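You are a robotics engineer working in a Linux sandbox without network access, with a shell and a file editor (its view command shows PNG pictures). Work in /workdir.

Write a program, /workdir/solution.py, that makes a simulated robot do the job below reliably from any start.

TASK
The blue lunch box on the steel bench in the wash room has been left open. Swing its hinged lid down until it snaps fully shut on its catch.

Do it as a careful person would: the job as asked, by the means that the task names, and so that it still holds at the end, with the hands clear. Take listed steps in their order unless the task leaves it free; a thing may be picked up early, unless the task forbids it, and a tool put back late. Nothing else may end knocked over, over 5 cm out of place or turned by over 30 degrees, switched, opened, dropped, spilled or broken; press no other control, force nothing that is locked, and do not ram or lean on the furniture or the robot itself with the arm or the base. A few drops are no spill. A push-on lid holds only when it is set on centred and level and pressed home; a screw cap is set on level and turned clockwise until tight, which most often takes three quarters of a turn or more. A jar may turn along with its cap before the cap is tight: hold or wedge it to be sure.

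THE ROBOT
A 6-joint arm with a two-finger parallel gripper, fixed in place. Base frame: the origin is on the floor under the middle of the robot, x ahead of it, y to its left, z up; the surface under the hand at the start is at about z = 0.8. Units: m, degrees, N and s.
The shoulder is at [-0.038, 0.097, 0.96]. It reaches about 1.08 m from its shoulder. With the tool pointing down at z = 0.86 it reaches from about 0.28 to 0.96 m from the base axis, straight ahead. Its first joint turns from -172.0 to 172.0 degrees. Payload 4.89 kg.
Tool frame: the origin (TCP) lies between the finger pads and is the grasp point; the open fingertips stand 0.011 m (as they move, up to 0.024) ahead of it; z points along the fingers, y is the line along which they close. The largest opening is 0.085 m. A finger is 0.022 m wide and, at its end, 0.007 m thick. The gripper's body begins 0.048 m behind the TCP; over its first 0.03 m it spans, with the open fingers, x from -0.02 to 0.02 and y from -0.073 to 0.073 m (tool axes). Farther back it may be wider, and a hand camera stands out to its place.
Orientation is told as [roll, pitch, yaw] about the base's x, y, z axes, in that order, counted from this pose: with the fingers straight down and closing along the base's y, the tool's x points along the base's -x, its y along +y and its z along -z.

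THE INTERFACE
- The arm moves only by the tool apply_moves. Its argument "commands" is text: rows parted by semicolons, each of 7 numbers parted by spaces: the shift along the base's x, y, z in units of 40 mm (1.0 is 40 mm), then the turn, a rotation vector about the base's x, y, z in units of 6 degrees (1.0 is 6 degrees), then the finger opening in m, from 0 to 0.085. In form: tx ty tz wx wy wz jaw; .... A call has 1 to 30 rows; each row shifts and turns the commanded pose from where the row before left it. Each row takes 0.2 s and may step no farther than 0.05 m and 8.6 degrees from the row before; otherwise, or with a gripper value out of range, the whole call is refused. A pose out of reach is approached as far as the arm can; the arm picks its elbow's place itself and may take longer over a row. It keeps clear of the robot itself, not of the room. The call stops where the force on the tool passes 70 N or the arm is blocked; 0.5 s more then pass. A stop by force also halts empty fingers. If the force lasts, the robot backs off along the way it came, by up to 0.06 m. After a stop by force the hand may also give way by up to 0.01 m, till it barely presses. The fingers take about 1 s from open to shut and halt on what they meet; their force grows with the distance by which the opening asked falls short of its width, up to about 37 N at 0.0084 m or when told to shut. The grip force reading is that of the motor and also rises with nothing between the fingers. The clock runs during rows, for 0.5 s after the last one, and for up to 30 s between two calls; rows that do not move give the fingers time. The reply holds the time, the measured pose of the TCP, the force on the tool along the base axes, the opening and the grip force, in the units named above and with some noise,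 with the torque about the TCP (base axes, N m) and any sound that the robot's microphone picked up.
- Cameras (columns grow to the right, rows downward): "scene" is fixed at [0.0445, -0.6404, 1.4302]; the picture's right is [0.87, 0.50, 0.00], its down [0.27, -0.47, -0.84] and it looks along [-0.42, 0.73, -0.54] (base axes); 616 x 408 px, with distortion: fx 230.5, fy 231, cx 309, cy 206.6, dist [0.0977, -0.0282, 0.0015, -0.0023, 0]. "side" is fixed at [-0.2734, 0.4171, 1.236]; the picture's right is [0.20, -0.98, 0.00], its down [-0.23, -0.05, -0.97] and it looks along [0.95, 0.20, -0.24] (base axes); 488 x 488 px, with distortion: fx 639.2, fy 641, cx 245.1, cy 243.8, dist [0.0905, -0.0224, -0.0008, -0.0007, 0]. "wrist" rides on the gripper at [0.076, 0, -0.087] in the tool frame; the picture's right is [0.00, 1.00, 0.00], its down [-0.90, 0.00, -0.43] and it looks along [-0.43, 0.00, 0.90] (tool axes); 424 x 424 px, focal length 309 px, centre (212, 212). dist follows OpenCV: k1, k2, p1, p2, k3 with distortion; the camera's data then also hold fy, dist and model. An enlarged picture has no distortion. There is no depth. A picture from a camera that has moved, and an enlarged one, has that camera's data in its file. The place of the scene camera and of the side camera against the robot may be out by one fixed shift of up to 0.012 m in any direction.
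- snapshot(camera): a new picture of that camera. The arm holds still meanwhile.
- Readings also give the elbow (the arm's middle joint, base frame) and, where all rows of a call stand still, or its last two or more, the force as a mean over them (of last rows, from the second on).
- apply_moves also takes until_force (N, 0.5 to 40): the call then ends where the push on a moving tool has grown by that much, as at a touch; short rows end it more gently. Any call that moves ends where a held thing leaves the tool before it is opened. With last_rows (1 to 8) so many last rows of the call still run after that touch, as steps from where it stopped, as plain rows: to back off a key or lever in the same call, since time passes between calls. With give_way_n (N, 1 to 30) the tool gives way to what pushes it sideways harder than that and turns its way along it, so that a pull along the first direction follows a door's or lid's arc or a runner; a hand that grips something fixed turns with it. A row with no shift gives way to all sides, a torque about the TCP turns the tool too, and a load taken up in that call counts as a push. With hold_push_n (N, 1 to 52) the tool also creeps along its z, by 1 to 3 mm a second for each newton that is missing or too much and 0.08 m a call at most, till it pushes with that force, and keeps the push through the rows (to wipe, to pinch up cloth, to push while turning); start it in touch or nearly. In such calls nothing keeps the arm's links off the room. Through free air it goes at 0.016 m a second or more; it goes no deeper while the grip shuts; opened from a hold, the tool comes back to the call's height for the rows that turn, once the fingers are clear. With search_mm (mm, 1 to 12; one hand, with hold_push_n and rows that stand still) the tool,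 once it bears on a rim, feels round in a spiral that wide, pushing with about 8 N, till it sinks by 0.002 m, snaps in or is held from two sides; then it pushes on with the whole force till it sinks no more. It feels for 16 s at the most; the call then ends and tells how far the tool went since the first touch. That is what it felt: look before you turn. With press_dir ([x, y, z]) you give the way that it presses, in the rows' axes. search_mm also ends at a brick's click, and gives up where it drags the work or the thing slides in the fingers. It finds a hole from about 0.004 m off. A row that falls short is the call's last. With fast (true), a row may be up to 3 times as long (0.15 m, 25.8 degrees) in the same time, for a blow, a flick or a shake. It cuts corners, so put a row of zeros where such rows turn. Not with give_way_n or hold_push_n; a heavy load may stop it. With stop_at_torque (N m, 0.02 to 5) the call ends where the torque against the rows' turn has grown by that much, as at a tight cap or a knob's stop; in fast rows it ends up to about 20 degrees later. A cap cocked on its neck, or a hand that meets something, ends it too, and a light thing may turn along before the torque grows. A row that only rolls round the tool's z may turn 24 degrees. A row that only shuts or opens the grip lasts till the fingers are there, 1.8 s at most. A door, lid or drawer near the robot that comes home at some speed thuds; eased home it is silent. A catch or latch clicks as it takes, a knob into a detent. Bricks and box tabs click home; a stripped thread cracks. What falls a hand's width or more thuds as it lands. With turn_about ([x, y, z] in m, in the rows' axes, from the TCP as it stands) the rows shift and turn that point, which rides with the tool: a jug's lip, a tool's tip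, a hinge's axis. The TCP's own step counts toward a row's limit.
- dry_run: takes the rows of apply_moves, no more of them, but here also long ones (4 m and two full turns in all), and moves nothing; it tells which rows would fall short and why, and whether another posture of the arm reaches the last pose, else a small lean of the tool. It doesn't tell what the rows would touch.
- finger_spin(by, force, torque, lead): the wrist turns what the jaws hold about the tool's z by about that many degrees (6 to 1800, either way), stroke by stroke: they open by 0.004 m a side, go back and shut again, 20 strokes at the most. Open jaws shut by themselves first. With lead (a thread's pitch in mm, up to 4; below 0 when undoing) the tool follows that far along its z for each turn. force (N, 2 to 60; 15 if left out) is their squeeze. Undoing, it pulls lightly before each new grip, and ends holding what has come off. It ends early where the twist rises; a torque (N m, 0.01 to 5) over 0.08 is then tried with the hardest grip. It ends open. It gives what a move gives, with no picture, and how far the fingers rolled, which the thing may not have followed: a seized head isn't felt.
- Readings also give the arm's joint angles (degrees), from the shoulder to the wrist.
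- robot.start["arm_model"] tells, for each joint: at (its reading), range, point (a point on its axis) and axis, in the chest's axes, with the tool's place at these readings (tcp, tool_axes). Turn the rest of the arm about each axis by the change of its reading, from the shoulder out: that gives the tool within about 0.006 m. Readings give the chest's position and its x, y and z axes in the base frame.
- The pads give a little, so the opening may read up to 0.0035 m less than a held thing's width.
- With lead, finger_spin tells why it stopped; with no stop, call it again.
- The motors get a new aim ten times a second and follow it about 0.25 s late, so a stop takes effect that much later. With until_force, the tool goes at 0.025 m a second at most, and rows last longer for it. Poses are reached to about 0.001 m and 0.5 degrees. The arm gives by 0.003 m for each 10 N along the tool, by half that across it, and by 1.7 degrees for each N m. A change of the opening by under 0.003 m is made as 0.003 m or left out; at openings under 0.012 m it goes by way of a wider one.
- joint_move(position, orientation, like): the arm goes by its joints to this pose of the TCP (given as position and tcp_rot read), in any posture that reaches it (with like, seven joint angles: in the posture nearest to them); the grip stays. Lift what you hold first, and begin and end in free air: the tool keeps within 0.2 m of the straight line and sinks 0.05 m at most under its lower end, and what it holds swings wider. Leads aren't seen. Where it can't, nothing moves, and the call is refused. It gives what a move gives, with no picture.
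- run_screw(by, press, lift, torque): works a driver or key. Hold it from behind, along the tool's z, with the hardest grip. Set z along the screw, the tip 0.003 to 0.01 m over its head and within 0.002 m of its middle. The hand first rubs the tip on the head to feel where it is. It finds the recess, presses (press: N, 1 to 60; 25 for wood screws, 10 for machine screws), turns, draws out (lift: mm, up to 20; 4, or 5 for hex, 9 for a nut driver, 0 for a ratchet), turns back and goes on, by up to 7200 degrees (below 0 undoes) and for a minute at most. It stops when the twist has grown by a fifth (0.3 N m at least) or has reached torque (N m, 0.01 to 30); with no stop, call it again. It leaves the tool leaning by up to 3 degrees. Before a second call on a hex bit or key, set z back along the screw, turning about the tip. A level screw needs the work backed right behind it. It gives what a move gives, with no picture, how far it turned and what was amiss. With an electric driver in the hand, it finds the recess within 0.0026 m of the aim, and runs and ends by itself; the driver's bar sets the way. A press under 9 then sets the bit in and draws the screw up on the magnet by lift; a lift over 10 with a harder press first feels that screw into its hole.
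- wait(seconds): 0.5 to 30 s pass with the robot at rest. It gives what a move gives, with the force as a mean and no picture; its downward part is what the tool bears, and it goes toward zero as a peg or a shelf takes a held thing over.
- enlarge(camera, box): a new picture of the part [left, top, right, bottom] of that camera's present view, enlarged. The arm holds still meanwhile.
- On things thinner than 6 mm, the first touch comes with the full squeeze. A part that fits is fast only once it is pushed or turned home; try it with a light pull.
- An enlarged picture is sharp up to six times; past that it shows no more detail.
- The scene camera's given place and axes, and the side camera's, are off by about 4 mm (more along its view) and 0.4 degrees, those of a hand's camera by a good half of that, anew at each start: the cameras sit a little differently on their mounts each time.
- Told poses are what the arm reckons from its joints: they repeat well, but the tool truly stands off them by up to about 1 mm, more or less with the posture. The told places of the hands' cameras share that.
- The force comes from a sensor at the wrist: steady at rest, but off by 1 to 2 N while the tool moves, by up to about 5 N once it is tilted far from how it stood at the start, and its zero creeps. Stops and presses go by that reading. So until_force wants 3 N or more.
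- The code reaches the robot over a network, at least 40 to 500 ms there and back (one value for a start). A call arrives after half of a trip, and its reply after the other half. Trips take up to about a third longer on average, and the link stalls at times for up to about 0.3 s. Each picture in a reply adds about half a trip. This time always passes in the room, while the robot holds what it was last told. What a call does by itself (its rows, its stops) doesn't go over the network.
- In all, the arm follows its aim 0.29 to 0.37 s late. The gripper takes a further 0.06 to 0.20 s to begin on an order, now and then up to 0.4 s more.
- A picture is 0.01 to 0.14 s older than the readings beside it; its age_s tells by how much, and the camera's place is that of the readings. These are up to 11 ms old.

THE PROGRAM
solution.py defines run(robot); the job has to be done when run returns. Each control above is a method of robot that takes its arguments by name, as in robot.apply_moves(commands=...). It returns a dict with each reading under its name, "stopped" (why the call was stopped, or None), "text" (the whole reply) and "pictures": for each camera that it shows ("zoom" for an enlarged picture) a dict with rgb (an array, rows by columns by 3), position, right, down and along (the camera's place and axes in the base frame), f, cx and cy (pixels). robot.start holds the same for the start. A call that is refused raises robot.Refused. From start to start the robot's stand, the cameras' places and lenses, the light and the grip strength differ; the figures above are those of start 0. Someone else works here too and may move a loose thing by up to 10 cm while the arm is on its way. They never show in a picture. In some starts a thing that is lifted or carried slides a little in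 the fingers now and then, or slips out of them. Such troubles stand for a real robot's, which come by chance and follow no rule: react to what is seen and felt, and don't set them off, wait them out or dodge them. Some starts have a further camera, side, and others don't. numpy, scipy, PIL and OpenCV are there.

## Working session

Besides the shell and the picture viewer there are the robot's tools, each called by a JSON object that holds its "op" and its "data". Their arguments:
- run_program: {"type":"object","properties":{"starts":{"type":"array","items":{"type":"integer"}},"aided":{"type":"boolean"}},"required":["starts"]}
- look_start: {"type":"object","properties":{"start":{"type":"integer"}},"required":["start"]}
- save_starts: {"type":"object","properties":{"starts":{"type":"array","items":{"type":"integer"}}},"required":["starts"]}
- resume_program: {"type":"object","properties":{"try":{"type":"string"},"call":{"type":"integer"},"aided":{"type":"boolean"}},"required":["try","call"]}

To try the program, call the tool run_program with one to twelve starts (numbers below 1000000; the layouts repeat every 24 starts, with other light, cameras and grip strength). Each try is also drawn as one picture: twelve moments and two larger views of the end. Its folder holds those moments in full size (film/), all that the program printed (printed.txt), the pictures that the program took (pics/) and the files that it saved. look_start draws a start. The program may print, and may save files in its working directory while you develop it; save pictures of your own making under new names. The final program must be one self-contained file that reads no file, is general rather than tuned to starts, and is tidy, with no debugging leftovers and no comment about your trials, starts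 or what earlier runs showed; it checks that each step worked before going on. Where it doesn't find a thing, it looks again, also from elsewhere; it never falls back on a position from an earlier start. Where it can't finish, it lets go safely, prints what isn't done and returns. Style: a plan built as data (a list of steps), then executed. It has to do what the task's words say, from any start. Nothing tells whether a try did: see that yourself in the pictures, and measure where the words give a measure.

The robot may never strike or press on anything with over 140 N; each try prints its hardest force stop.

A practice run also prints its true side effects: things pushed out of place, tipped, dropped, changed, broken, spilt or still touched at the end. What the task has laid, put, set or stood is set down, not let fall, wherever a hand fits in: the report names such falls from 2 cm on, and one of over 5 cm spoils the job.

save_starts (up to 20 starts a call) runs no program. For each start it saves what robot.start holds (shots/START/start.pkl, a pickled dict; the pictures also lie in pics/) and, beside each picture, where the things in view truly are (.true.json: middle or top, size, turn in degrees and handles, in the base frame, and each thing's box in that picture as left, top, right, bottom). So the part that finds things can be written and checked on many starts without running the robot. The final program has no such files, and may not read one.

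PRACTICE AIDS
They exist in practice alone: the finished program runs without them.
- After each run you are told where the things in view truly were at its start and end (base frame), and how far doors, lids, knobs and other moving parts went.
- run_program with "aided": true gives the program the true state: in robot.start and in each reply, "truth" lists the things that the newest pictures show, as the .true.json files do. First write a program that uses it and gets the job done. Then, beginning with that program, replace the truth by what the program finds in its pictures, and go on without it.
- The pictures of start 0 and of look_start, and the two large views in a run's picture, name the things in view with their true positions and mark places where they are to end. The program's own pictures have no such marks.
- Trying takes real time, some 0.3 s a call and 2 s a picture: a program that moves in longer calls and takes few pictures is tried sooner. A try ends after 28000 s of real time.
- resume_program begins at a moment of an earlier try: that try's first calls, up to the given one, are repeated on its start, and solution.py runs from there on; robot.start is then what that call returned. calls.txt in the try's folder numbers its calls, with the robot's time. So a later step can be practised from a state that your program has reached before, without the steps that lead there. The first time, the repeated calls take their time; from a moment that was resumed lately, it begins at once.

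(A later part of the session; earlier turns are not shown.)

{"op": "run_program", "data": {"starts": [100,101,102,103,104,105,106,107,108,109,110,111]}}

```text
start 100: the program ran to its end; ended at 58 s after 37 calls; force stops 0; side effects: none; picture: runs/013_start100/film.png
truly, at the start (base frame, m): lunch box lid middle [0.38, 0.804, 0.921], turned to 75.0 degrees (shut 0.0, open 105.0); flour scoop middle [-0.08, 0.59, 0.821], turned 0.0 degrees
truly, at the end (base frame, m): lunch box lid middle [0.38, 0.728, 0.867], turned to -0.0 degrees (shut 0.0, open 105.0); lunch box middle [0.38, 0.73, 0.822], turned 0.0 degrees; spray bottle trigger middle [0.113, 0.95, 1.025], turned to -0.0 degrees (shut 0.0, open 20.0)
truly, parts that move: lunch box lid turns from 0 (shut) to 105 (open) degrees: 75 at the start, -0 to 75 on the way, -0 at the end; spray bottle trigger turns from 0 (shut) to 20 (open) degrees: -0 at the start, -0 to -0 on the way, -0 at the end
Done: find the lunch box.
Done: reach behind the lid.
Done: swing the lid down.
Done: see that the lid is down.
Done: press the lid onto its catch.
Done: feel that the catch holds.
Done: draw back and see that the box is shut.
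The lunch box is shut on its catch and the hand is clear.

start 101: the program ran to its end; ended at 64 s after 37 calls; force stops 0; side effects: none; picture: runs/013_start101/film.png
truly, at the start (base frame, m): lunch box lid middle [0.43, 0.804, 0.921], turned to 75.0 degrees (shut 0.0, open 105.0); flour scoop middle [-0.03, 0.59, 0.821], turned 0.0 degrees; tongs middle [0.056, 0.765, 0.815], turned 0.0 degrees; spray bottle trigger middle [0.163, 0.95, 1.025], turned to -0.0 degrees (shut 0.0, open 20.0)
truly, at the end (base frame, m): lunch box lid middle [0.43, 0.727, 0.867], turned to -0.0 degrees (shut 0.0, open 105.0); lunch box middle [0.43, 0.73, 0.822], turned 0.0 degrees; spray bottle trigger middle [0.163, 0.95, 1.025], turned to -0.0 degrees (shut 0.0, open 20.0)
truly, parts that move: lunch box lid turns from 0 (shut) to 105 (open) degrees: 75 at the start, -0 to 75 on the way, -0 at the end; spray bottle trigger turns from 0 (shut) to 20 (open) degrees: -0 at the start, -0 to -0 on the way, -0 at the end
Done: find the lunch box.
Done: reach behind the lid.
Done: swing the lid down.
Done: see that the lid is down.
Done: press the lid onto its catch.
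Done: feel that the catch holds.
Done: draw back and see that the box is shut.
The lunch box is shut on its catch and the hand is clear.

start 102: the program ran to its end; ended at 57 s after 38 calls; force stops 0; side effects: none; picture: runs/013_start102/film.png
truly, at the start (base frame, m): lunch box lid middle [0.43, 0.754, 0.921], turned to 75.0 degrees (shut 0.0, open 105.0); flour scoop middle [-0.03, 0.54, 0.821], turned 0.0 degrees; tongs middle [0.056, 0.715, 0.815], turned 0.0 degrees; spray bottle trigger middle [0.163, 0.9, 1.025], turned to -0.0 degrees (shut 0.0, open 20.0); spray bottle middle [0.2, 0.9, 0.935], turned 0.0 degrees
truly, at the end (base frame, m): lunch box lid middle [0.43, 0.678, 0.867], turned to -0.0 degrees (shut 0.0, open 105.0); lunch box middle [0.43, 0.68, 0.822], turned 0.0 degrees; spray bottle trigger middle [0.163, 0.9, 1.025], turned to -0.0 degrees (shut 0.0, open 20.0)
truly, parts that move: lunch box lid turns from 0 (shut) to 105 (open) degrees: 75 at the start, -0 to 75 on the way, -0 at the end; spray bottle trigger turns from 0 (shut) to 20 (open) degrees: -0 at the start, -0 to -0 on the way, -0 at the end
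Done: find the lunch box.
Done: reach behind the lid.
Done: swing the lid down.
Done: see that the lid is down.
Done: press the lid onto its catch.
Done: feel that the catch holds.
Done: draw back and see that the box is shut.
The lunch box is shut on its catch and the hand is clear.

start 103: the program ran to its end; ended at 66 s after 37 calls; force stops 0; side effects: none; picture: runs/013_start103/film.png
truly, at the start (base frame, m): lunch box lid middle [0.38, 0.804, 0.921], turned to 75.0 degrees (shut 0.0, open 105.0); flour scoop middle [-0.08, 0.59, 0.821], turned 0.0 degrees; spray bottle trigger middle [0.113, 0.95, 1.025], turned to -0.0 degrees (shut 0.0, open 20.0)
truly, at the end (base frame, m): lunch box lid middle [0.38, 0.728, 0.867], turned to -0.0 degrees (shut 0.0, open 105.0); lunch box middle [0.38, 0.731, 0.822], turned 0.0 degrees; spray bottle trigger middle [0.113, 0.95, 1.025], turned to -0.0 degrees (shut 0.0, open 20.0)
truly, parts that move: lunch box lid turns from 0 (shut) to 105 (open) degrees: 75 at the start, -0 to 75 on the way, -0 at the end; spray bottle trigger turns from 0 (shut) to 20 (open) degrees: -0 at the start, -0 to -0 on the way, -0 at the end
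Done: find the lunch box.
Done: reach behind the lid.
Done: swing the lid down.
Done: see that the lid is down.
Done: press the lid onto its catch.
Done: feel that the catch holds.
Done: draw back and see that the box is shut.
The lunch box is shut on its catch and the hand is clear.

start 104: the program ran to its end; ended at 62 s after 36 calls; force stops 0; side effects: none; picture: runs/013_start104/film.png
truly, at the start (base frame, m): lunch box lid middle [0.43, 0.804, 0.921], turned to 75.0 degrees (shut 0.0, open 105.0)
truly, at the end (base frame, m): lunch box lid middle [0.43, 0.728, 0.867], turned to -0.0 degrees (shut 0.0, open 105.0); lunch box middle [0.43, 0.73, 0.822], turned 0.0 degrees; spray bottle trigger middle [0.163, 0.95, 1.025], turned to -0.0 degrees (shut 0.0, open 20.0)
truly, parts that move: lunch box lid turns from 0 (shut) to 105 (open) degrees: 75 at the start, -0 to 75 on the way, -0 at the end; spray bottle trigger turns from 0 (shut) to 20 (open) degrees: -0 at the start, -0 to -0 on the way, -0 at the end
Done: find the lunch box.
Done: reach behind the lid.
Done: swing the lid down.
Done: see that the lid is down.
Done: press the lid onto its catch.
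Done: feel that the catch holds.
Done: draw back and see that the box is shut.
The lunch box is shut on its catch and the hand is clear.

start 105: the program ran to its end; ended at 59 s after 37 calls; force stops 0; side effects: none; picture: runs/013_start105/film.png
truly, at the start (base frame, m): lunch box lid middle [0.43, 0.754, 0.921], turned to 75.0 degrees (shut 0.0, open 105.0); flour scoop middle [-0.03, 0.54, 0.821], turned 0.0 degrees
truly, at the end (base frame, m): lunch box lid middle [0.43, 0.677, 0.867], turned to -0.0 degrees (shut 0.0, open 105.0); lunch box middle [0.43, 0.68, 0.822], turned 0.0 degrees; spray bottle trigger middle [0.163, 0.9, 1.025], turned to -0.0 degrees (shut 0.0, open 20.0)
truly, parts that move: lunch box lid turns from 0 (shut) to 105 (open) degrees: 75 at the start, -0 to 75 on the way, -0 at the end; spray bottle trigger turns from 0 (shut) to 20 (open) degrees: -0 at the start, -0 to -0 on the way, -0 at the end
Done: find the lunch box.
Done: reach behind the lid.
Done: swing the lid down.
Done: see that the lid is down.
Done: press the lid onto its catch.
Done: feel that the catch holds.
Done: draw back and see that the box is shut.
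The lunch box is shut on its catch and the hand is clear.

start 106: the program ran to its end; ended at 64 s after 36 calls; force stops 0; side effects: none; picture: runs/013_start106/film.png
truly, at the start (base frame, m): lunch box lid middle [0.38, 0.804, 0.921], turned to 75.0 degrees (shut 0.0, open 105.0)
truly, at the end (base frame, m): lunch box lid middle [0.38, 0.727, 0.867], turned to -0.0 degrees (shut 0.0, open 105.0); lunch box middle [0.38, 0.73, 0.822], turned 0.0 degrees; spray bottle trigger middle [0.113, 0.95, 1.025], turned to -0.0 degrees (shut 0.0, open 20.0)
truly, parts that move: lunch box lid turns from 0 (shut) to 105 (open) degrees: 75 at the start, -0 to 75 on the way, -0 at the end; spray bottle trigger turns from 0 (shut) to 20 (open) degrees: -0 at the start, -0 to -0 on the way, -0 at the end
Done: find the lunch box.
Done: reach behind the lid.
Done: swing the lid down.
Done: see that the lid is down.
Done: press the lid onto its catch.
Done: feel that the catch holds.
Done: draw back and see that the box is shut.
The lunch box is shut on its catch and the hand is clear.

start 107: the program ran to its end; ended at 60 s after 38 calls; force stops 0; side effects: none; picture: runs/013_start107/film.png
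truly, at the start (base frame, m): lunch box lid middle [0.43, 0.804, 0.921], turned to 75.0 degrees (shut 0.0, open 105.0); flour scoop middle [-0.03, 0.59, 0.821], turned 0.0 degrees
truly, at the end (base frame, m): lunch box lid middle [0.43, 0.727, 0.867], turned to -0.0 degrees (shut 0.0, open 105.0); lunch box middle [0.43, 0.73, 0.822], turned 0.0 degrees; spray bottle trigger middle [0.163, 0.95, 1.025], turned to -0.0 degrees (shut 0.0, open 20.0)
truly, parts that move: lunch box lid turns from 0 (shut) to 105 (open) degrees: 75 at the start, -0 to 75 on the way, -0 at the end; spray bottle trigger turns from 0 (shut) to 20 (open) degrees: -0 at the start, -0 to -0 on the way, -0 at the end
Done: find the lunch box.
Done: reach behind the lid.
Done: swing the lid down.
Done: see that the lid is down.
Done: press the lid onto its catch.
Done: feel that the catch holds.
Done: draw back and see that the box is shut.
The lunch box is shut on its catch and the hand is clear.

start 108: the program ran to its end; ended at 60 s after 40 calls; force stops 0; side effects: none; picture: runs/013_start108/film.png
truly, at the start (base frame, m): lunch box lid middle [0.43, 0.804, 0.921], turned to 75.0 degrees (shut 0.0, open 105.0); flour scoop middle [-0.03, 0.59, 0.821], turned 0.0 degrees; tongs middle [0.056, 0.765, 0.815], turned 0.0 degrees
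truly, at the end (base frame, m): lunch box lid middle [0.43, 0.728, 0.867], turned to -0.0 degrees (shut 0.0, open 105.0); lunch box middle [0.43, 0.731, 0.822], turned 0.0 degrees; spray bottle trigger middle [0.163, 0.95, 1.025], turned to -0.0 degrees (shut 0.0, open 20.0)
truly, parts that move: lunch box lid turns from 0 (shut) to 105 (open) degrees: 75 at the start, -0 to 75 on the way, -0 at the end; spray bottle trigger turns from 0 (shut) to 20 (open) degrees: -0 at the start, -0 to -0 on the way, -0 at the end
Done: find the lunch box.
Done: reach behind the lid.
Done: swing the lid down.
Done: see that the lid is down.
Done: press the lid onto its catch.
Done: feel that the catch holds.
Done: draw back and see that the box is shut.
The lunch box is shut on its catch and the hand is clear.

start 109: the program ran to its end; ended at 60 s after 37 calls; force stops 0; side effects: none; picture: runs/013_start109/film.png
truly, at the start (base frame, m): lunch box lid middle [0.43, 0.804, 0.921], turned to 75.0 degrees (shut 0.0, open 105.0)
truly, at the end (base frame, m): lunch box lid middle [0.43, 0.727, 0.867], turned to -0.0 degrees (shut 0.0, open 105.0); lunch box middle [0.43, 0.73, 0.822], turned 0.0 degrees; spray bottle trigger middle [0.163, 0.95, 1.025], turned to -0.0 degrees (shut 0.0, open 20.0)
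truly, parts that move: lunch box lid turns from 0 (shut) to 105 (open) degrees: 75 at the start, -0 to 75 on the way, -0 at the end; spray bottle trigger turns from 0 (shut) to 20 (open) degrees: -0 at the start, -0 to -0 on the way, -0 at the end
Done: find the lunch box.
Done: reach behind the lid.
Done: swing the lid down.
Done: see that the lid is down.
Done: press the lid onto its catch.
Done: feel that the catch holds.
Done: draw back and see that the box is shut.
The lunch box is shut on its catch and the hand is clear.

start 110: the program ran to its end; ended at 55 s after 37 calls; force stops 0; side effects: none; picture: runs/013_start110/film.png
truly, at the start (base frame, m): lunch box lid middle [0.43, 0.804, 0.921], turned to 75.0 degrees (shut 0.0, open 105.0)
truly, at the end (base frame, m): lunch box lid middle [0.43, 0.728, 0.867], turned to -0.0 degrees (shut 0.0, open 105.0); lunch box middle [0.43, 0.73, 0.822], turned 0.0 degrees; spray bottle trigger middle [0.163, 0.95, 1.025], turned to -0.0 degrees (shut 0.0, open 20.0)
truly, parts that move: lunch box lid turns from 0 (shut) to 105 (open) degrees: 75 at the start, -0 to 75 on the way, -0 at the end; spray bottle trigger turns from 0 (shut) to 20 (open) degrees: -0 at the start, -0 to -0 on the way, -0 at the end
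Done: find the lunch box.
Done: reach behind the lid.
Done: swing the lid down.
Done: see that the lid is down.
Done: press the lid onto its catch.
Done: feel that the catch holds.
Done: draw back and see that the box is shut.
The lunch box is shut on its catch and the hand is clear.

start 111: the program ran to its end; ended at 62 s after 37 calls; force stops 0; side effects: none; picture: runs/013_start111/film.png
truly, at the start (base frame, m): lunch box lid middle [0.43, 0.804, 0.921], turned to 75.0 degrees (shut 0.0, open 105.0); flour scoop middle [-0.03, 0.59, 0.821], turned 0.0 degrees
truly, at the end (base frame, m): lunch box lid middle [0.43, 0.727, 0.867], turned to -0.0 degrees (shut 0.0, open 105.0); lunch box middle [0.43, 0.73, 0.822], turned 0.0 degrees; spray bottle trigger middle [0.163, 0.95, 1.025], turned to -0.0 degrees (shut 0.0, open 20.0)
truly, parts that move: lunch box lid turns from 0 (shut) to 105 (open) degrees: 75 at the start, -0 to 75 on the way, -0 at the end; spray bottle trigger turns from 0 (shut) to 20 (open) degrees: -0 at the start, -0 to -0 on the way, -0 at the end
Done: find the lunch box.
Done: reach behind the lid.
Done: swing the lid down.
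Done: see that the lid is down.
Done: press the lid onto its catch.
Done: feel that the catch holds.
Done: draw back and see that the box is shut.
The lunch box is shut on its catch and the hand is clear.
```

View /workdir/runs/013_start108/film.png

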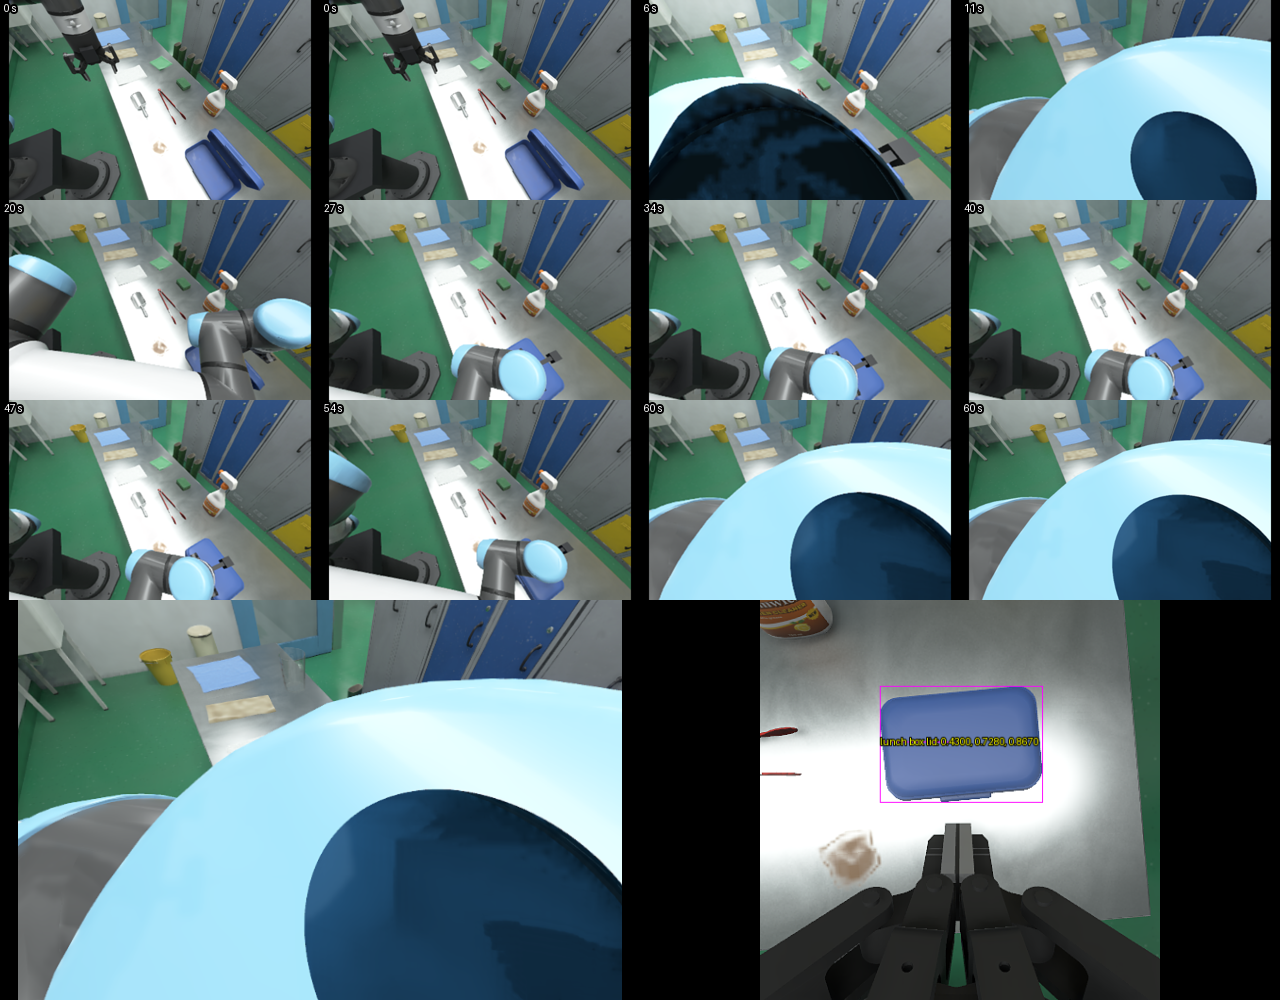

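```bash
cd /workdir && cut -c1-220 runs/013_start108/calls.txt | head -50; grep -ci click runs/013_*/calls.txt; grep -ci thud runs/013_*/calls.txt
```

```text
1 0.1 s snapshot
2 0.3 s snapshot
3 0.6 s snapshot
4 2.4 s apply_moves
5 2.6 s dry_run
6 6.2 s apply_moves
7 6.4 s snapshot
8 7.2 s dry_run
9 8.9 s apply_moves
10 9.1 s snapshot
11 9.9 s dry_run
12 11.1 s apply_moves
13 11.2 s snapshot
14 12.0 s dry_run
15 14.9 s apply_moves
16 15.0 s snapshot
17 19.6 s apply_moves
18 19.8 s snapshot
19 27.4 s apply_moves
20 29.8 s apply_moves
21 29.9 s dry_run
22 31.1 s apply_moves
23 31.3 s snapshot
24 32.1 s dry_run
25 34.5 s apply_moves
26 34.6 s snapshot
27 38.9 s apply_moves
28 40.4 s apply_moves
29 42.0 s apply_moves
30 43.0 s apply_moves
31 46.7 s apply_moves
32 47.7 s apply_moves
33 47.9 s dry_run
34 49.2 s apply_moves
35 54.4 s apply_moves
36 55.5 s apply_moves
37 57.8 s apply_moves
38 58.0 s dry_run
39 59.6 s apply_moves
40 59.7 s snapshot
runs/013_start100/calls.txt:0
runs/013_start101/calls.txt:0
runs/013_start102/calls.txt:0
runs/013_start103/calls.txt:0
runs/013_start104/calls.txt:0
runs/013_start105/calls.txt:0
runs/013_start106/calls.txt:0
runs/013_start107/calls.txt:0
runs/013_start108/calls.txt:0
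runs/013_start109/calls.txt:0
runs/013_start110/calls.txt:0
runs/013_start111/calls.txt:0
runs/013_start100/calls.txt:0
runs/013_start101/calls.txt:0
runs/013_start102/calls.txt:0
runs/013_start103/calls.txt:0
runs/013_start104/calls.txt:0
runs/013_start105/calls.txt:0
runs/013_start106/calls.txt:0
runs/013_start107/calls.txt:0
runs/013_start108/calls.txt:0
runs/013_start109/calls.txt:0
runs/013_start110/calls.txt:0
runs/013_start111/calls.txt:0
```

{"op": "run_program", "data": {"starts": [1312,2713,40114,5115,61116,717,8818,90019,123420,345621,567822,789023]}}

```text
start 1312: the program ran to its end; ended at 61 s after 37 calls; force stops 0; side effects: none; picture: runs/014_start1312/film.png
truly, at the start (base frame, m): lunch box lid middle [0.43, 0.804, 0.921], turned to 75.0 degrees (shut 0.0, open 105.0); flour scoop middle [-0.03, 0.59, 0.821], turned 0.0 degrees
truly, at the end (base frame, m): lunch box lid middle [0.43, 0.728, 0.867], turned to -0.0 degrees (shut 0.0, open 105.0); lunch box middle [0.43, 0.731, 0.822], turned 0.0 degrees; spray bottle trigger middle [0.163, 0.95, 1.025], turned to -0.0 degrees (shut 0.0, open 20.0)
truly, parts that move: lunch box lid turns from 0 (shut) to 105 (open) degrees: 75 at the start, -0 to 75 on the way, -0 at the end; spray bottle trigger turns from 0 (shut) to 20 (open) degrees: -0 at the start, -0 to -0 on the way, -0 at the end
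Done: find the lunch box.
Done: reach behind the lid.
Done: swing the lid down.
Done: see that the lid is down.
Done: press the lid onto its catch.
Done: feel that the catch holds.
Done: draw back and see that the box is shut.
The lunch box is shut on its catch and the hand is clear.

start 2713: the program ran to its end; ended at 56 s after 37 calls; force stops 0; side effects: none; picture: runs/014_start2713/film.png
truly, at the start (base frame, m): lunch box lid middle [0.38, 0.804, 0.921], turned to 75.0 degrees (shut 0.0, open 105.0)
truly, at the end (base frame, m): lunch box lid middle [0.38, 0.728, 0.867], turned to -0.0 degrees (shut 0.0, open 105.0); lunch box middle [0.38, 0.731, 0.822], turned 0.0 degrees
truly, parts that move: lunch box lid turns from 0 (shut) to 105 (open) degrees: 75 at the start, -0 to 75 on the way, -0 at the end
Done: find the lunch box.
Done: reach behind the lid.
Done: swing the lid down.
Done: see that the lid is down.
Done: press the lid onto its catch.
Done: feel that the catch holds.
Done: draw back and see that the box is shut.
The lunch box is shut on its catch and the hand is clear.

start 40114: the program ran to its end; ended at 56 s after 37 calls; force stops 0; side effects: none; picture: runs/014_start40114/film.png
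truly, at the start (base frame, m): lunch box lid middle [0.38, 0.804, 0.921], turned to 75.0 degrees (shut 0.0, open 105.0)
truly, at the end (base frame, m): lunch box lid middle [0.38, 0.728, 0.867], turned to -0.0 degrees (shut 0.0, open 105.0); lunch box middle [0.38, 0.731, 0.822], turned 0.0 degrees; spray bottle trigger middle [0.113, 0.95, 1.025], turned to -0.0 degrees (shut 0.0, open 20.0)
truly, parts that move: lunch box lid turns from 0 (shut) to 105 (open) degrees: 75 at the start, -0 to 75 on the way, -0 at the end; spray bottle trigger turns from 0 (shut) to 20 (open) degrees: -0 at the start, -0 to -0 on the way, -0 at the end
Done: find the lunch box.
Done: reach behind the lid.
Done: swing the lid down.
Done: see that the lid is down.
Done: press the lid onto its catch.
Done: feel that the catch holds.
Done: draw back and see that the box is shut.
The lunch box is shut on its catch and the hand is clear.

start 5115: the program ran to its end; ended at 73 s after 37 calls; force stops 0; side effects: none; picture: runs/014_start5115/film.png
truly, at the start (base frame, m): lunch box lid middle [0.43, 0.754, 0.921], turned to 75.0 degrees (shut 0.0, open 105.0)
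truly, at the end (base frame, m): lunch box lid middle [0.43, 0.677, 0.867], turned to -0.0 degrees (shut 0.0, open 105.0); lunch box middle [0.43, 0.68, 0.822], turned 0.0 degrees
truly, parts that move: lunch box lid turns from 0 (shut) to 105 (open) degrees: 75 at the start, -0 to 75 on the way, -0 at the end
Done: find the lunch box.
Done: reach behind the lid.
Done: swing the lid down.
Done: see that the lid is down.
Done: press the lid onto its catch.
Done: feel that the catch holds.
Done: draw back and see that the box is shut.
The lunch box is shut on its catch and the hand is clear.

start 61116: the program ran to its end; ended at 60 s after 37 calls; force stops 0; side effects: none; picture: runs/014_start61116/film.png
truly, at the start (base frame, m): lunch box lid middle [0.43, 0.804, 0.921], turned to 75.0 degrees (shut 0.0, open 105.0)
truly, at the end (base frame, m): lunch box lid middle [0.43, 0.728, 0.867], turned to -0.0 degrees (shut 0.0, open 105.0); lunch box middle [0.43, 0.73, 0.822], turned 0.0 degrees; spray bottle trigger middle [0.163, 0.95, 1.025], turned to -0.0 degrees (shut 0.0, open 20.0)
truly, parts that move: lunch box lid turns from 0 (shut) to 105 (open) degrees: 75 at the start, -0 to 75 on the way, -0 at the end; spray bottle trigger turns from 0 (shut) to 20 (open) degrees: -0 at the start, -0 to -0 on the way, -0 at the end
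Done: find the lunch box.
Done: reach behind the lid.
Done: swing the lid down.
Done: see that the lid is down.
Done: press the lid onto its catch.
Done: feel that the catch holds.
Done: draw back and see that the box is shut.
The lunch box is shut on its catch and the hand is clear.

start 717: the program ran to its end; ended at 57 s after 37 calls; force stops 0; side effects: none; picture: runs/014_start717/film.png
truly, at the start (base frame, m): lunch box lid middle [0.43, 0.804, 0.921], turned to 75.0 degrees (shut 0.0, open 105.0)
truly, at the end (base frame, m): lunch box lid middle [0.43, 0.727, 0.867], turned to -0.0 degrees (shut 0.0, open 105.0); lunch box middle [0.43, 0.73, 0.822], turned 0.0 degrees; spray bottle trigger middle [0.163, 0.95, 1.025], turned to -0.0 degrees (shut 0.0, open 20.0)
truly, parts that move: lunch box lid turns from 0 (shut) to 105 (open) degrees: 75 at the start, -0 to 75 on the way, -0 at the end; spray bottle trigger turns from 0 (shut) to 20 (open) degrees: -0 at the start, -0 to -0 on the way, -0 at the end
Done: find the lunch box.
Done: reach behind the lid.
Done: swing the lid down.
Done: see that the lid is down.
Done: press the lid onto its catch.
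Done: feel that the catch holds.
Done: draw back and see that the box is shut.
The lunch box is shut on its catch and the hand is clear.

start 8818: the program ran to its end; ended at 56 s after 37 calls; force stops 0; side effects: none; picture: runs/014_start8818/film.png
truly, at the start (base frame, m): lunch box lid middle [0.38, 0.804, 0.921], turned to 75.0 degrees (shut 0.0, open 105.0); flour scoop middle [-0.08, 0.59, 0.821], turned 0.0 degrees
truly, at the end (base frame, m): lunch box lid middle [0.38, 0.728, 0.867], turned to -0.0 degrees (shut 0.0, open 105.0); lunch box middle [0.38, 0.731, 0.822], turned 0.0 degrees; spray bottle trigger middle [0.113, 0.95, 1.025], turned to -0.0 degrees (shut 0.0, open 20.0)
truly, parts that move: lunch box lid turns from 0 (shut) to 105 (open) degrees: 75 at the start, -0 to 75 on the way, -0 at the end; spray bottle trigger turns from 0 (shut) to 20 (open) degrees: -0 at the start, -0 to -0 on the way, -0 at the end
Done: find the lunch box.
Done: reach behind the lid.
Done: swing the lid down.
Done: see that the lid is down.
Done: press the lid onto its catch.
Done: feel that the catch holds.
Done: draw back and see that the box is shut.
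The lunch box is shut on its catch and the hand is clear.

start 90019: the program ran to its end; ended at 57 s after 37 calls; force stops 0; side effects: none; picture: runs/014_start90019/film.png
truly, at the start (base frame, m): lunch box lid middle [0.43, 0.804, 0.921], turned to 75.0 degrees (shut 0.0, open 105.0); flour scoop middle [-0.03, 0.59, 0.821], turned 0.0 degrees
truly, at the end (base frame, m): lunch box lid middle [0.43, 0.728, 0.867], turned to -0.0 degrees (shut 0.0, open 105.0); lunch box middle [0.43, 0.73, 0.822], turned 0.0 degrees; spray bottle trigger middle [0.163, 0.95, 1.025], turned to -0.0 degrees (shut 0.0, open 20.0)
truly, parts that move: lunch box lid turns from 0 (shut) to 105 (open) degrees: 75 at the start, -0 to 75 on the way, -0 at the end; spray bottle trigger turns from 0 (shut) to 20 (open) degrees: -0 at the start, -0 to -0 on the way, -0 at the end
Done: find the lunch box.
Done: reach behind the lid.
Done: swing the lid down.
Done: see that the lid is down.
Done: press the lid onto its catch.
Done: feel that the catch holds.
Done: draw back and see that the box is shut.
The lunch box is shut on its catch and the hand is clear.

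start 123420: the program ran to its end; ended at 65 s after 40 calls; force stops 0; side effects: none; picture: runs/014_start123420/film.png
truly, at the start (base frame, m): lunch box lid middle [0.43, 0.804, 0.921], turned to 75.0 degrees (shut 0.0, open 105.0)
truly, at the end (base frame, m): lunch box lid middle [0.43, 0.728, 0.867], turned to -0.0 degrees (shut 0.0, open 105.0); lunch box middle [0.43, 0.731, 0.822], turned 0.0 degrees
truly, parts that move: lunch box lid turns from 0 (shut) to 105 (open) degrees: 75 at the start, -0 to 75 on the way, -0 at the end
Done: find the lunch box.
Done: reach behind the lid.
Done: swing the lid down.
Done: see that the lid is down.
Done: press the lid onto its catch.
Done: feel that the catch holds.
Done: draw back and see that the box is shut.
The lunch box is shut on its catch and the hand is clear.

start 345621: the program ran to its end; ended at 54 s after 37 calls; force stops 0; side effects: none; picture: runs/014_start345621/film.png
truly, at the start (base frame, m): lunch box lid middle [0.43, 0.804, 0.921], turned to 75.0 degrees (shut 0.0, open 105.0)
truly, at the end (base frame, m): lunch box lid middle [0.43, 0.727, 0.867], turned to -0.0 degrees (shut 0.0, open 105.0); lunch box middle [0.43, 0.73, 0.822], turned 0.0 degrees; spray bottle trigger middle [0.163, 0.95, 1.025], turned to -0.0 degrees (shut 0.0, open 20.0)
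truly, parts that move: lunch box lid turns from 0 (shut) to 105 (open) degrees: 75 at the start, -0 to 75 on the way, -0 at the end; spray bottle trigger turns from 0 (shut) to 20 (open) degrees: -0 at the start, -0 to -0 on the way, -0 at the end
Done: find the lunch box.
Done: reach behind the lid.
Done: swing the lid down.
Done: see that the lid is down.
Done: press the lid onto its catch.
Done: feel that the catch holds.
Done: draw back and see that the box is shut.
The lunch box is shut on its catch and the hand is clear.

start 567822: the program ran to its end; ended at 57 s after 36 calls; force stops 0; side effects: none; picture: runs/014_start567822/film.png
truly, at the start (base frame, m): lunch box lid middle [0.43, 0.754, 0.921], turned to 75.0 degrees (shut 0.0, open 105.0)
truly, at the end (base frame, m): lunch box lid middle [0.43, 0.678, 0.867], turned to -0.0 degrees (shut 0.0, open 105.0); lunch box middle [0.43, 0.681, 0.822], turned 0.0 degrees; spray bottle trigger middle [0.163, 0.9, 1.025], turned to -0.0 degrees (shut 0.0, open 20.0)
truly, parts that move: lunch box lid turns from 0 (shut) to 105 (open) degrees: 75 at the start, -0 to 75 on the way, -0 at the end; spray bottle trigger turns from 0 (shut) to 20 (open) degrees: -0 at the start, -0 to -0 on the way, -0 at the end
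Done: find the lunch box.
Done: reach behind the lid.
Done: swing the lid down.
Done: see that the lid is down.
Done: press the lid onto its catch.
Done: feel that the catch holds.
Done: draw back and see that the box is shut.
The lunch box is shut on its catch and the hand is clear.

start 789023: the program ran to its end; ended at 55 s after 38 calls; force stops 0; side effects: none; picture: runs/014_start789023/film.png
truly, at the start (base frame, m): lunch box lid middle [0.43, 0.804, 0.921], turned to 75.0 degrees (shut 0.0, open 105.0)
truly, at the end (base frame, m): lunch box lid middle [0.43, 0.727, 0.867], turned to -0.0 degrees (shut 0.0, open 105.0); lunch box middle [0.43, 0.73, 0.822], turned 0.0 degrees
truly, parts that move: lunch box lid turns from 0 (shut) to 105 (open) degrees: 75 at the start, -0 to 75 on the way, -0 at the end
Done: find the lunch box.
Done: reach behind the lid.
Done: swing the lid down.
Done: see that the lid is down.
Done: press the lid onto its catch.
Done: feel that the catch holds.
Done: draw back and see that the box is shut.
The lunch box is shut on its catch and the hand is clear.
```

```bash
cd /workdir && cmp solution.py runs/014_start789023/solution.py && echo same && grep -nE "open\(|pickle|truth|imwrite|\.save" solution.py; sed -n 255,534p solution.py
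```

```text
same
        slack = np.array([1.0, 1.0, 0.002, 1e3, 1e3])
        x, y, _ = self.middle()
        seeds = [Box(x, y, BENCH_Z, yaw, lid) for lid in (3, 45, 90) for yaw in range(0, 360, 45)]
        rough = sorted((self.fit(seed, slack, effort=10) for seed in seeds), key=lambda fit: fit[1])
        box, _ = min((self.fit(replace(seed, z=BENCH_Z), slack) for seed, _ in rough[:4]), key=lambda fit: fit[1])
        if box.lid <= LID_DOWN:
            yaw = likely_yaw + (box.yaw - likely_yaw + 90) % 180 - 90
            box, _ = self.fit(Box(box.x, box.y, BENCH_Z, yaw, 3), slack)
        plausible = abs(box.z - BENCH_Z) < 0.04 and box.lid < LID_WIDEST
        return box if plausible and self.overlap(box) > 0.88 else None

    def contradicts(self, box):
        """Whether this view shows that the box no longer stands as it was measured."""
        if ((self.silhouette(box) | self.patch) & ~self.hidden).sum() < LEAST_PATCH:
            return False
        now, _ = self.fit(box, np.array([0.005, 0.005, 0.001, 0.5, 0.5]))
        return now.distance_to(box) > 0.015 or self.overlap(now) < 0.8


# ---------------------------------------------------------------- moving

def turn_of(angles):
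    return Rotation.from_euler("xyz", angles, degrees=True)


def hand_angles(place, tilt):
    """The hand leaning outward toward a place, with its camera on the upper side, facing down."""
    return np.array([0.0, tilt, azimuth_of(place) + HEADING - 180])


class Hand:
    """Moves the shut fingertips, and listens for the catch."""

    def __init__(self, robot):
        self.robot = robot
        self.angles = np.array(robot.start["tcp_rot"], float)
        self.clicked = False
        self.note(robot.start)

    def note(self, reply):
        """Take in a reply's sounds and readings."""
        self.clicked |= any(line.startswith("heard") and "click" in line for line in reply["text"].splitlines())
        if "position" in reply:
            self.angles += (np.array(reply["tcp_rot"]) - self.angles + 180) % 360 - 180
            self.tip = np.array(reply["position"]) + turn_of(self.angles).apply(-TIP * UP)
            self.force = np.array(reply["ft_force"])
        return reply

    def picture(self, camera):
        return self.note(self.robot.snapshot(camera=camera))["pictures"][camera]

    def rows(self, tips, angles, step, turn_step=7.5):
        """Rows that take the fingertips through tips, turning the hand on the way to the first."""
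        poses = [(self.tip, self.angles)]
        for tip in tips:
            tip0, angles0 = poses[-1]
            count = int(max(np.linalg.norm(tip - tip0) / step, np.linalg.norm(angles - angles0) / turn_step)) + 1
            poses += [(tip0 + (tip - tip0) * part, angles0 + (angles - angles0) * part)
                      for part in np.arange(1, count + 1) / count]
        turns = turn_of([pose[1] for pose in poses])
        tcps = np.array([pose[0] for pose in poses]) + turns.apply(TIP * UP)
        return np.c_[np.diff(tcps, axis=0) / 0.04, (turns[1:] * turns[:-1].inv()).as_rotvec(degrees=True) / 6]

    @staticmethod
    def text(rows):
        return "; ".join(" ".join(f"{value:.4f}" for value in row) + " 0" for row in rows)

    def run_rows(self, rows, **options):
        """Run the rows, 30 a call; the reason if they were stopped, else None."""
        for first in range(0, len(rows), 30):
            reply = self.note(self.robot.apply_moves(commands=self.text(rows[first:first + 30]), **options))
            if reply["stopped"]:
                return reply["stopped"]
        return None

    def reaches(self, tips, angles):
        rows = self.rows(tips, angles, step=0.2, turn_step=30)
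        return "every row is in reach" in self.note(self.robot.dry_run(commands=self.text(rows)))["text"]

    def reachable_angles(self, place, tips):
        """The least lean of the hand with which the arm reaches all these fingertip places."""
        for tilt in TILTS:
            if self.reaches(tips, hand_angles(place, tilt)):
                return hand_angles(place, tilt)
        raise StepFailed("the arm does not reach there")

    def go(self, tips, angles, step=0.04, **options):
        """Move through tips and make sure that the hand arrived."""
        stopped = self.run_rows(self.rows(tips, angles, step), **options)
        if stopped or np.linalg.norm(self.tip - tips[-1]) > 0.008:
            raise StepFailed(f"the hand did not arrive ({stopped or 'it fell short'})")

    def shift_up(self, distance, step, **options):
        count = int(abs(distance) / step) + 1
        return self.run_rows(np.tile([0, 0, distance / count / 0.04, 0, 0, 0], (count, 1)), **options)

    def touch_down(self, depth):
        """Sink slowly until the fingertips bear lightly on something; their height there."""
        if not self.shift_up(-depth, 0.001, until_force=4):
            raise StepFailed("the fingertips met nothing where the lid should be")
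        return self.tip[2]

    def push_down(self, newtons):
        self.run_rows(np.zeros((4, 6)), hold_push_n=newtons, press_dir=[0, 0, -1])

    def lift_off(self, gap):
        """Take the push off, and stand at least this far over the place that was touched."""
        goal = self.tip[2] + gap
        for _ in range(4):
            if self.tip[2] > goal - 0.002:
                return
            self.shift_up(goal - self.tip[2] + 0.0005 * max(self.force[2], 0), 0.03)

    def rise(self):
        """Go straight up to the height for travel."""
        self.lift_off(TRAVEL_Z - self.tip[2])


# ---------------------------------------------------------------- the steps

class Job:
    """The steps of the job; each raises StepFailed if its check does not pass."""

    def __init__(self, robot):
        self.hand = Hand(robot)
        self.cameras = list(robot.start["pictures"])
        self.work_azimuth = azimuth_of(self.hand.tip)
        self.box = None
        self.arc = []
        self.doubted = []

    def lid_is_up(self):
        return self.box.lid > LID_DOWN

    def view_from_above(self, place, height):
        self.hand.rise()
        tip = np.r_[place[:2], height] - polar(0.09, azimuth_of(place) + HEADING, 0)
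        self.hand.go([tip], self.hand.reachable_angles(place, [tip]))
        return WristView(self.hand.picture("wrist"))

    def sight_box(self, place):
        """Look down at a place until two measurements of the box agree; whether they did.

        The looks change height, so a larger blue thing on the floor cannot pass for the box.
        """
        earlier = self.box
        for height in (TRAVEL_Z, TRAVEL_Z + 0.07) * 3:
            view = self.view_from_above(place, height)
            if view.area < LEAST_PATCH:
                return False
            box = view.measure(self.box.yaw if self.box else azimuth_of(place) - 90)
            if box and earlier and np.linalg.norm(box.foot - earlier.foot) < 0.02:
                self.box = box
                return True
            earlier, place = box, box.foot if box else view.middle()
        return False

    def places_to_look(self):
        if self.box:
            yield self.box.foot
        yield from likely_places([self.hand.picture(name) for name in self.cameras], self.work_azimuth)
        for turn in (0, -25, -50, 25, 50):
            yield polar(0.75, self.work_azimuth + turn, BENCH_Z)

    def find_box(self):
        for place in self.places_to_look():
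            try:
                if self.sight_box(place):
                    return
            except StepFailed as trouble:
                print(f"Looking elsewhere: {trouble}.")
        raise StepFailed("the lunch box was not seen")

    def check_box_in_place(self):
        """Check from close by. If a doubted place was measured anew from above, that counts for more."""
        if any(self.box.distance_to(earlier) < 0.008 for earlier in self.doubted):
            return
        if WristView(self.hand.picture("wrist"), expected=self.box).contradicts(self.box):
            self.doubted.append(self.box)
            raise StepFailed("the box is not where it was measured")

    def plan_swing(self):
        """The hand's angles and the fingertips' way, from over the lid, in a posture within reach."""
        for tilt, inward in SWING_POSTURES:
            angles = hand_angles(self.box.foot, tilt)
            path = self.box.swing_path(turn_of(angles).apply(-UP), inward)
            path.insert(0, np.r_[path[0][:2], max(path[0][2], self.box.parts()[1][:, 2].max()) + 0.05])
            if self.hand.reaches(path, angles):
                return angles, path
        raise StepFailed("the arm does not reach behind the lid")

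    def reach_behind_lid(self):
        angles, (over, behind, *self.arc) = self.plan_swing()
        self.hand.go([over], angles)
        self.check_box_in_place()
        self.hand.go([behind], angles, step=0.005, until_force=6)
        self.check_box_in_place()

    def swing_lid(self):
        self.hand.go(self.arc, self.hand.angles, step=0.01, until_force=15)

    def check_lid_down(self):
        self.find_box()
        if self.lid_is_up():
            raise StepFailed(f"the lid still stands at {self.box.lid:.0f} degrees")

    def hover_over_lid(self, y):
        spot = self.box.lid_point(y)
        over = spot + (0.022 + (HINGE[1] - y) * np.sin(np.radians(max(self.box.lid, 0)))) * UP
        self.hand.go([over], self.hand.reachable_angles(spot, [over, spot - 0.02 * UP]), step=0.03)

    def touch_lid(self):
        return self.hand.touch_down(self.hand.tip[2] - self.box.z - LID_TOP + 0.02)

    def press_lid(self):
        """Press near the catch, harder by stages until it clicks, then once more to seat it."""
        self.hover_over_lid(-PRESS_OFFSET)
        self.check_box_in_place()
        self.touch_lid()
        for newtons in PRESS_FORCES:
            self.hand.push_down(newtons)
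            if self.hand.clicked:
                self.hand.push_down(newtons)
                break
        self.hand.lift_off(0.012)

    def check_catch_holds(self):
        """With the push taken off, a caught lid lies level; one that rests on its catch slopes."""
        catch_end = self.touch_lid()
        self.hand.lift_off(0.02)
        self.hover_over_lid(PRESS_OFFSET)
        slope = catch_end - self.touch_lid()
        self.hand.lift_off(0.02)
        if slope < -LEVEL_WITHIN:
            self.box = replace(self.box, yaw=self.box.yaw + 180)    # the higher end has the catch
        if abs(slope) > LEVEL_WITHIN:
            self.hand.clicked = False
            raise StepFailed(f"the lid's ends differ in height by {1000 * abs(slope):.1f} mm")


@dataclass(frozen=True)
class Step:
    name: str
    action: Callable
    needed: Callable = lambda job: True


PLAN = [
    Step("find the lunch box", Job.find_box),
    Step("reach behind the lid", Job.reach_behind_lid, needed=Job.lid_is_up),
    Step("swing the lid down", Job.swing_lid, needed=Job.lid_is_up),
    Step("see that the lid is down", Job.check_lid_down, needed=Job.lid_is_up),
    Step("press the lid onto its catch", Job.press_lid),
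    Step("feel that the catch holds", Job.check_catch_holds),
    Step("draw back and see that the box is shut", Job.check_lid_down),
]


def execute(plan, job, errors):
    """Run the plan's steps in order; the steps that are left when one of them fails."""
    for index, step in enumerate(plan):
        try:
            if step.needed(job):
                step.action(job)
                print(f"Done: {step.name}.")
        except errors as trouble:
            print(f"Failed to {step.name}: {trouble}.")
            return plan[index:]
    return []


def run(robot):
    job = Job(robot)
    for _ in range(MAX_ATTEMPTS):
        left = execute(PLAN, job, (StepFailed, robot.Refused))
        if not left:
            print("The lunch box is shut on its catch and the hand is clear.")
            return
    job.hand.rise()
    print("Not done: " + "; ".join(step.name for step in left) + ".")
```

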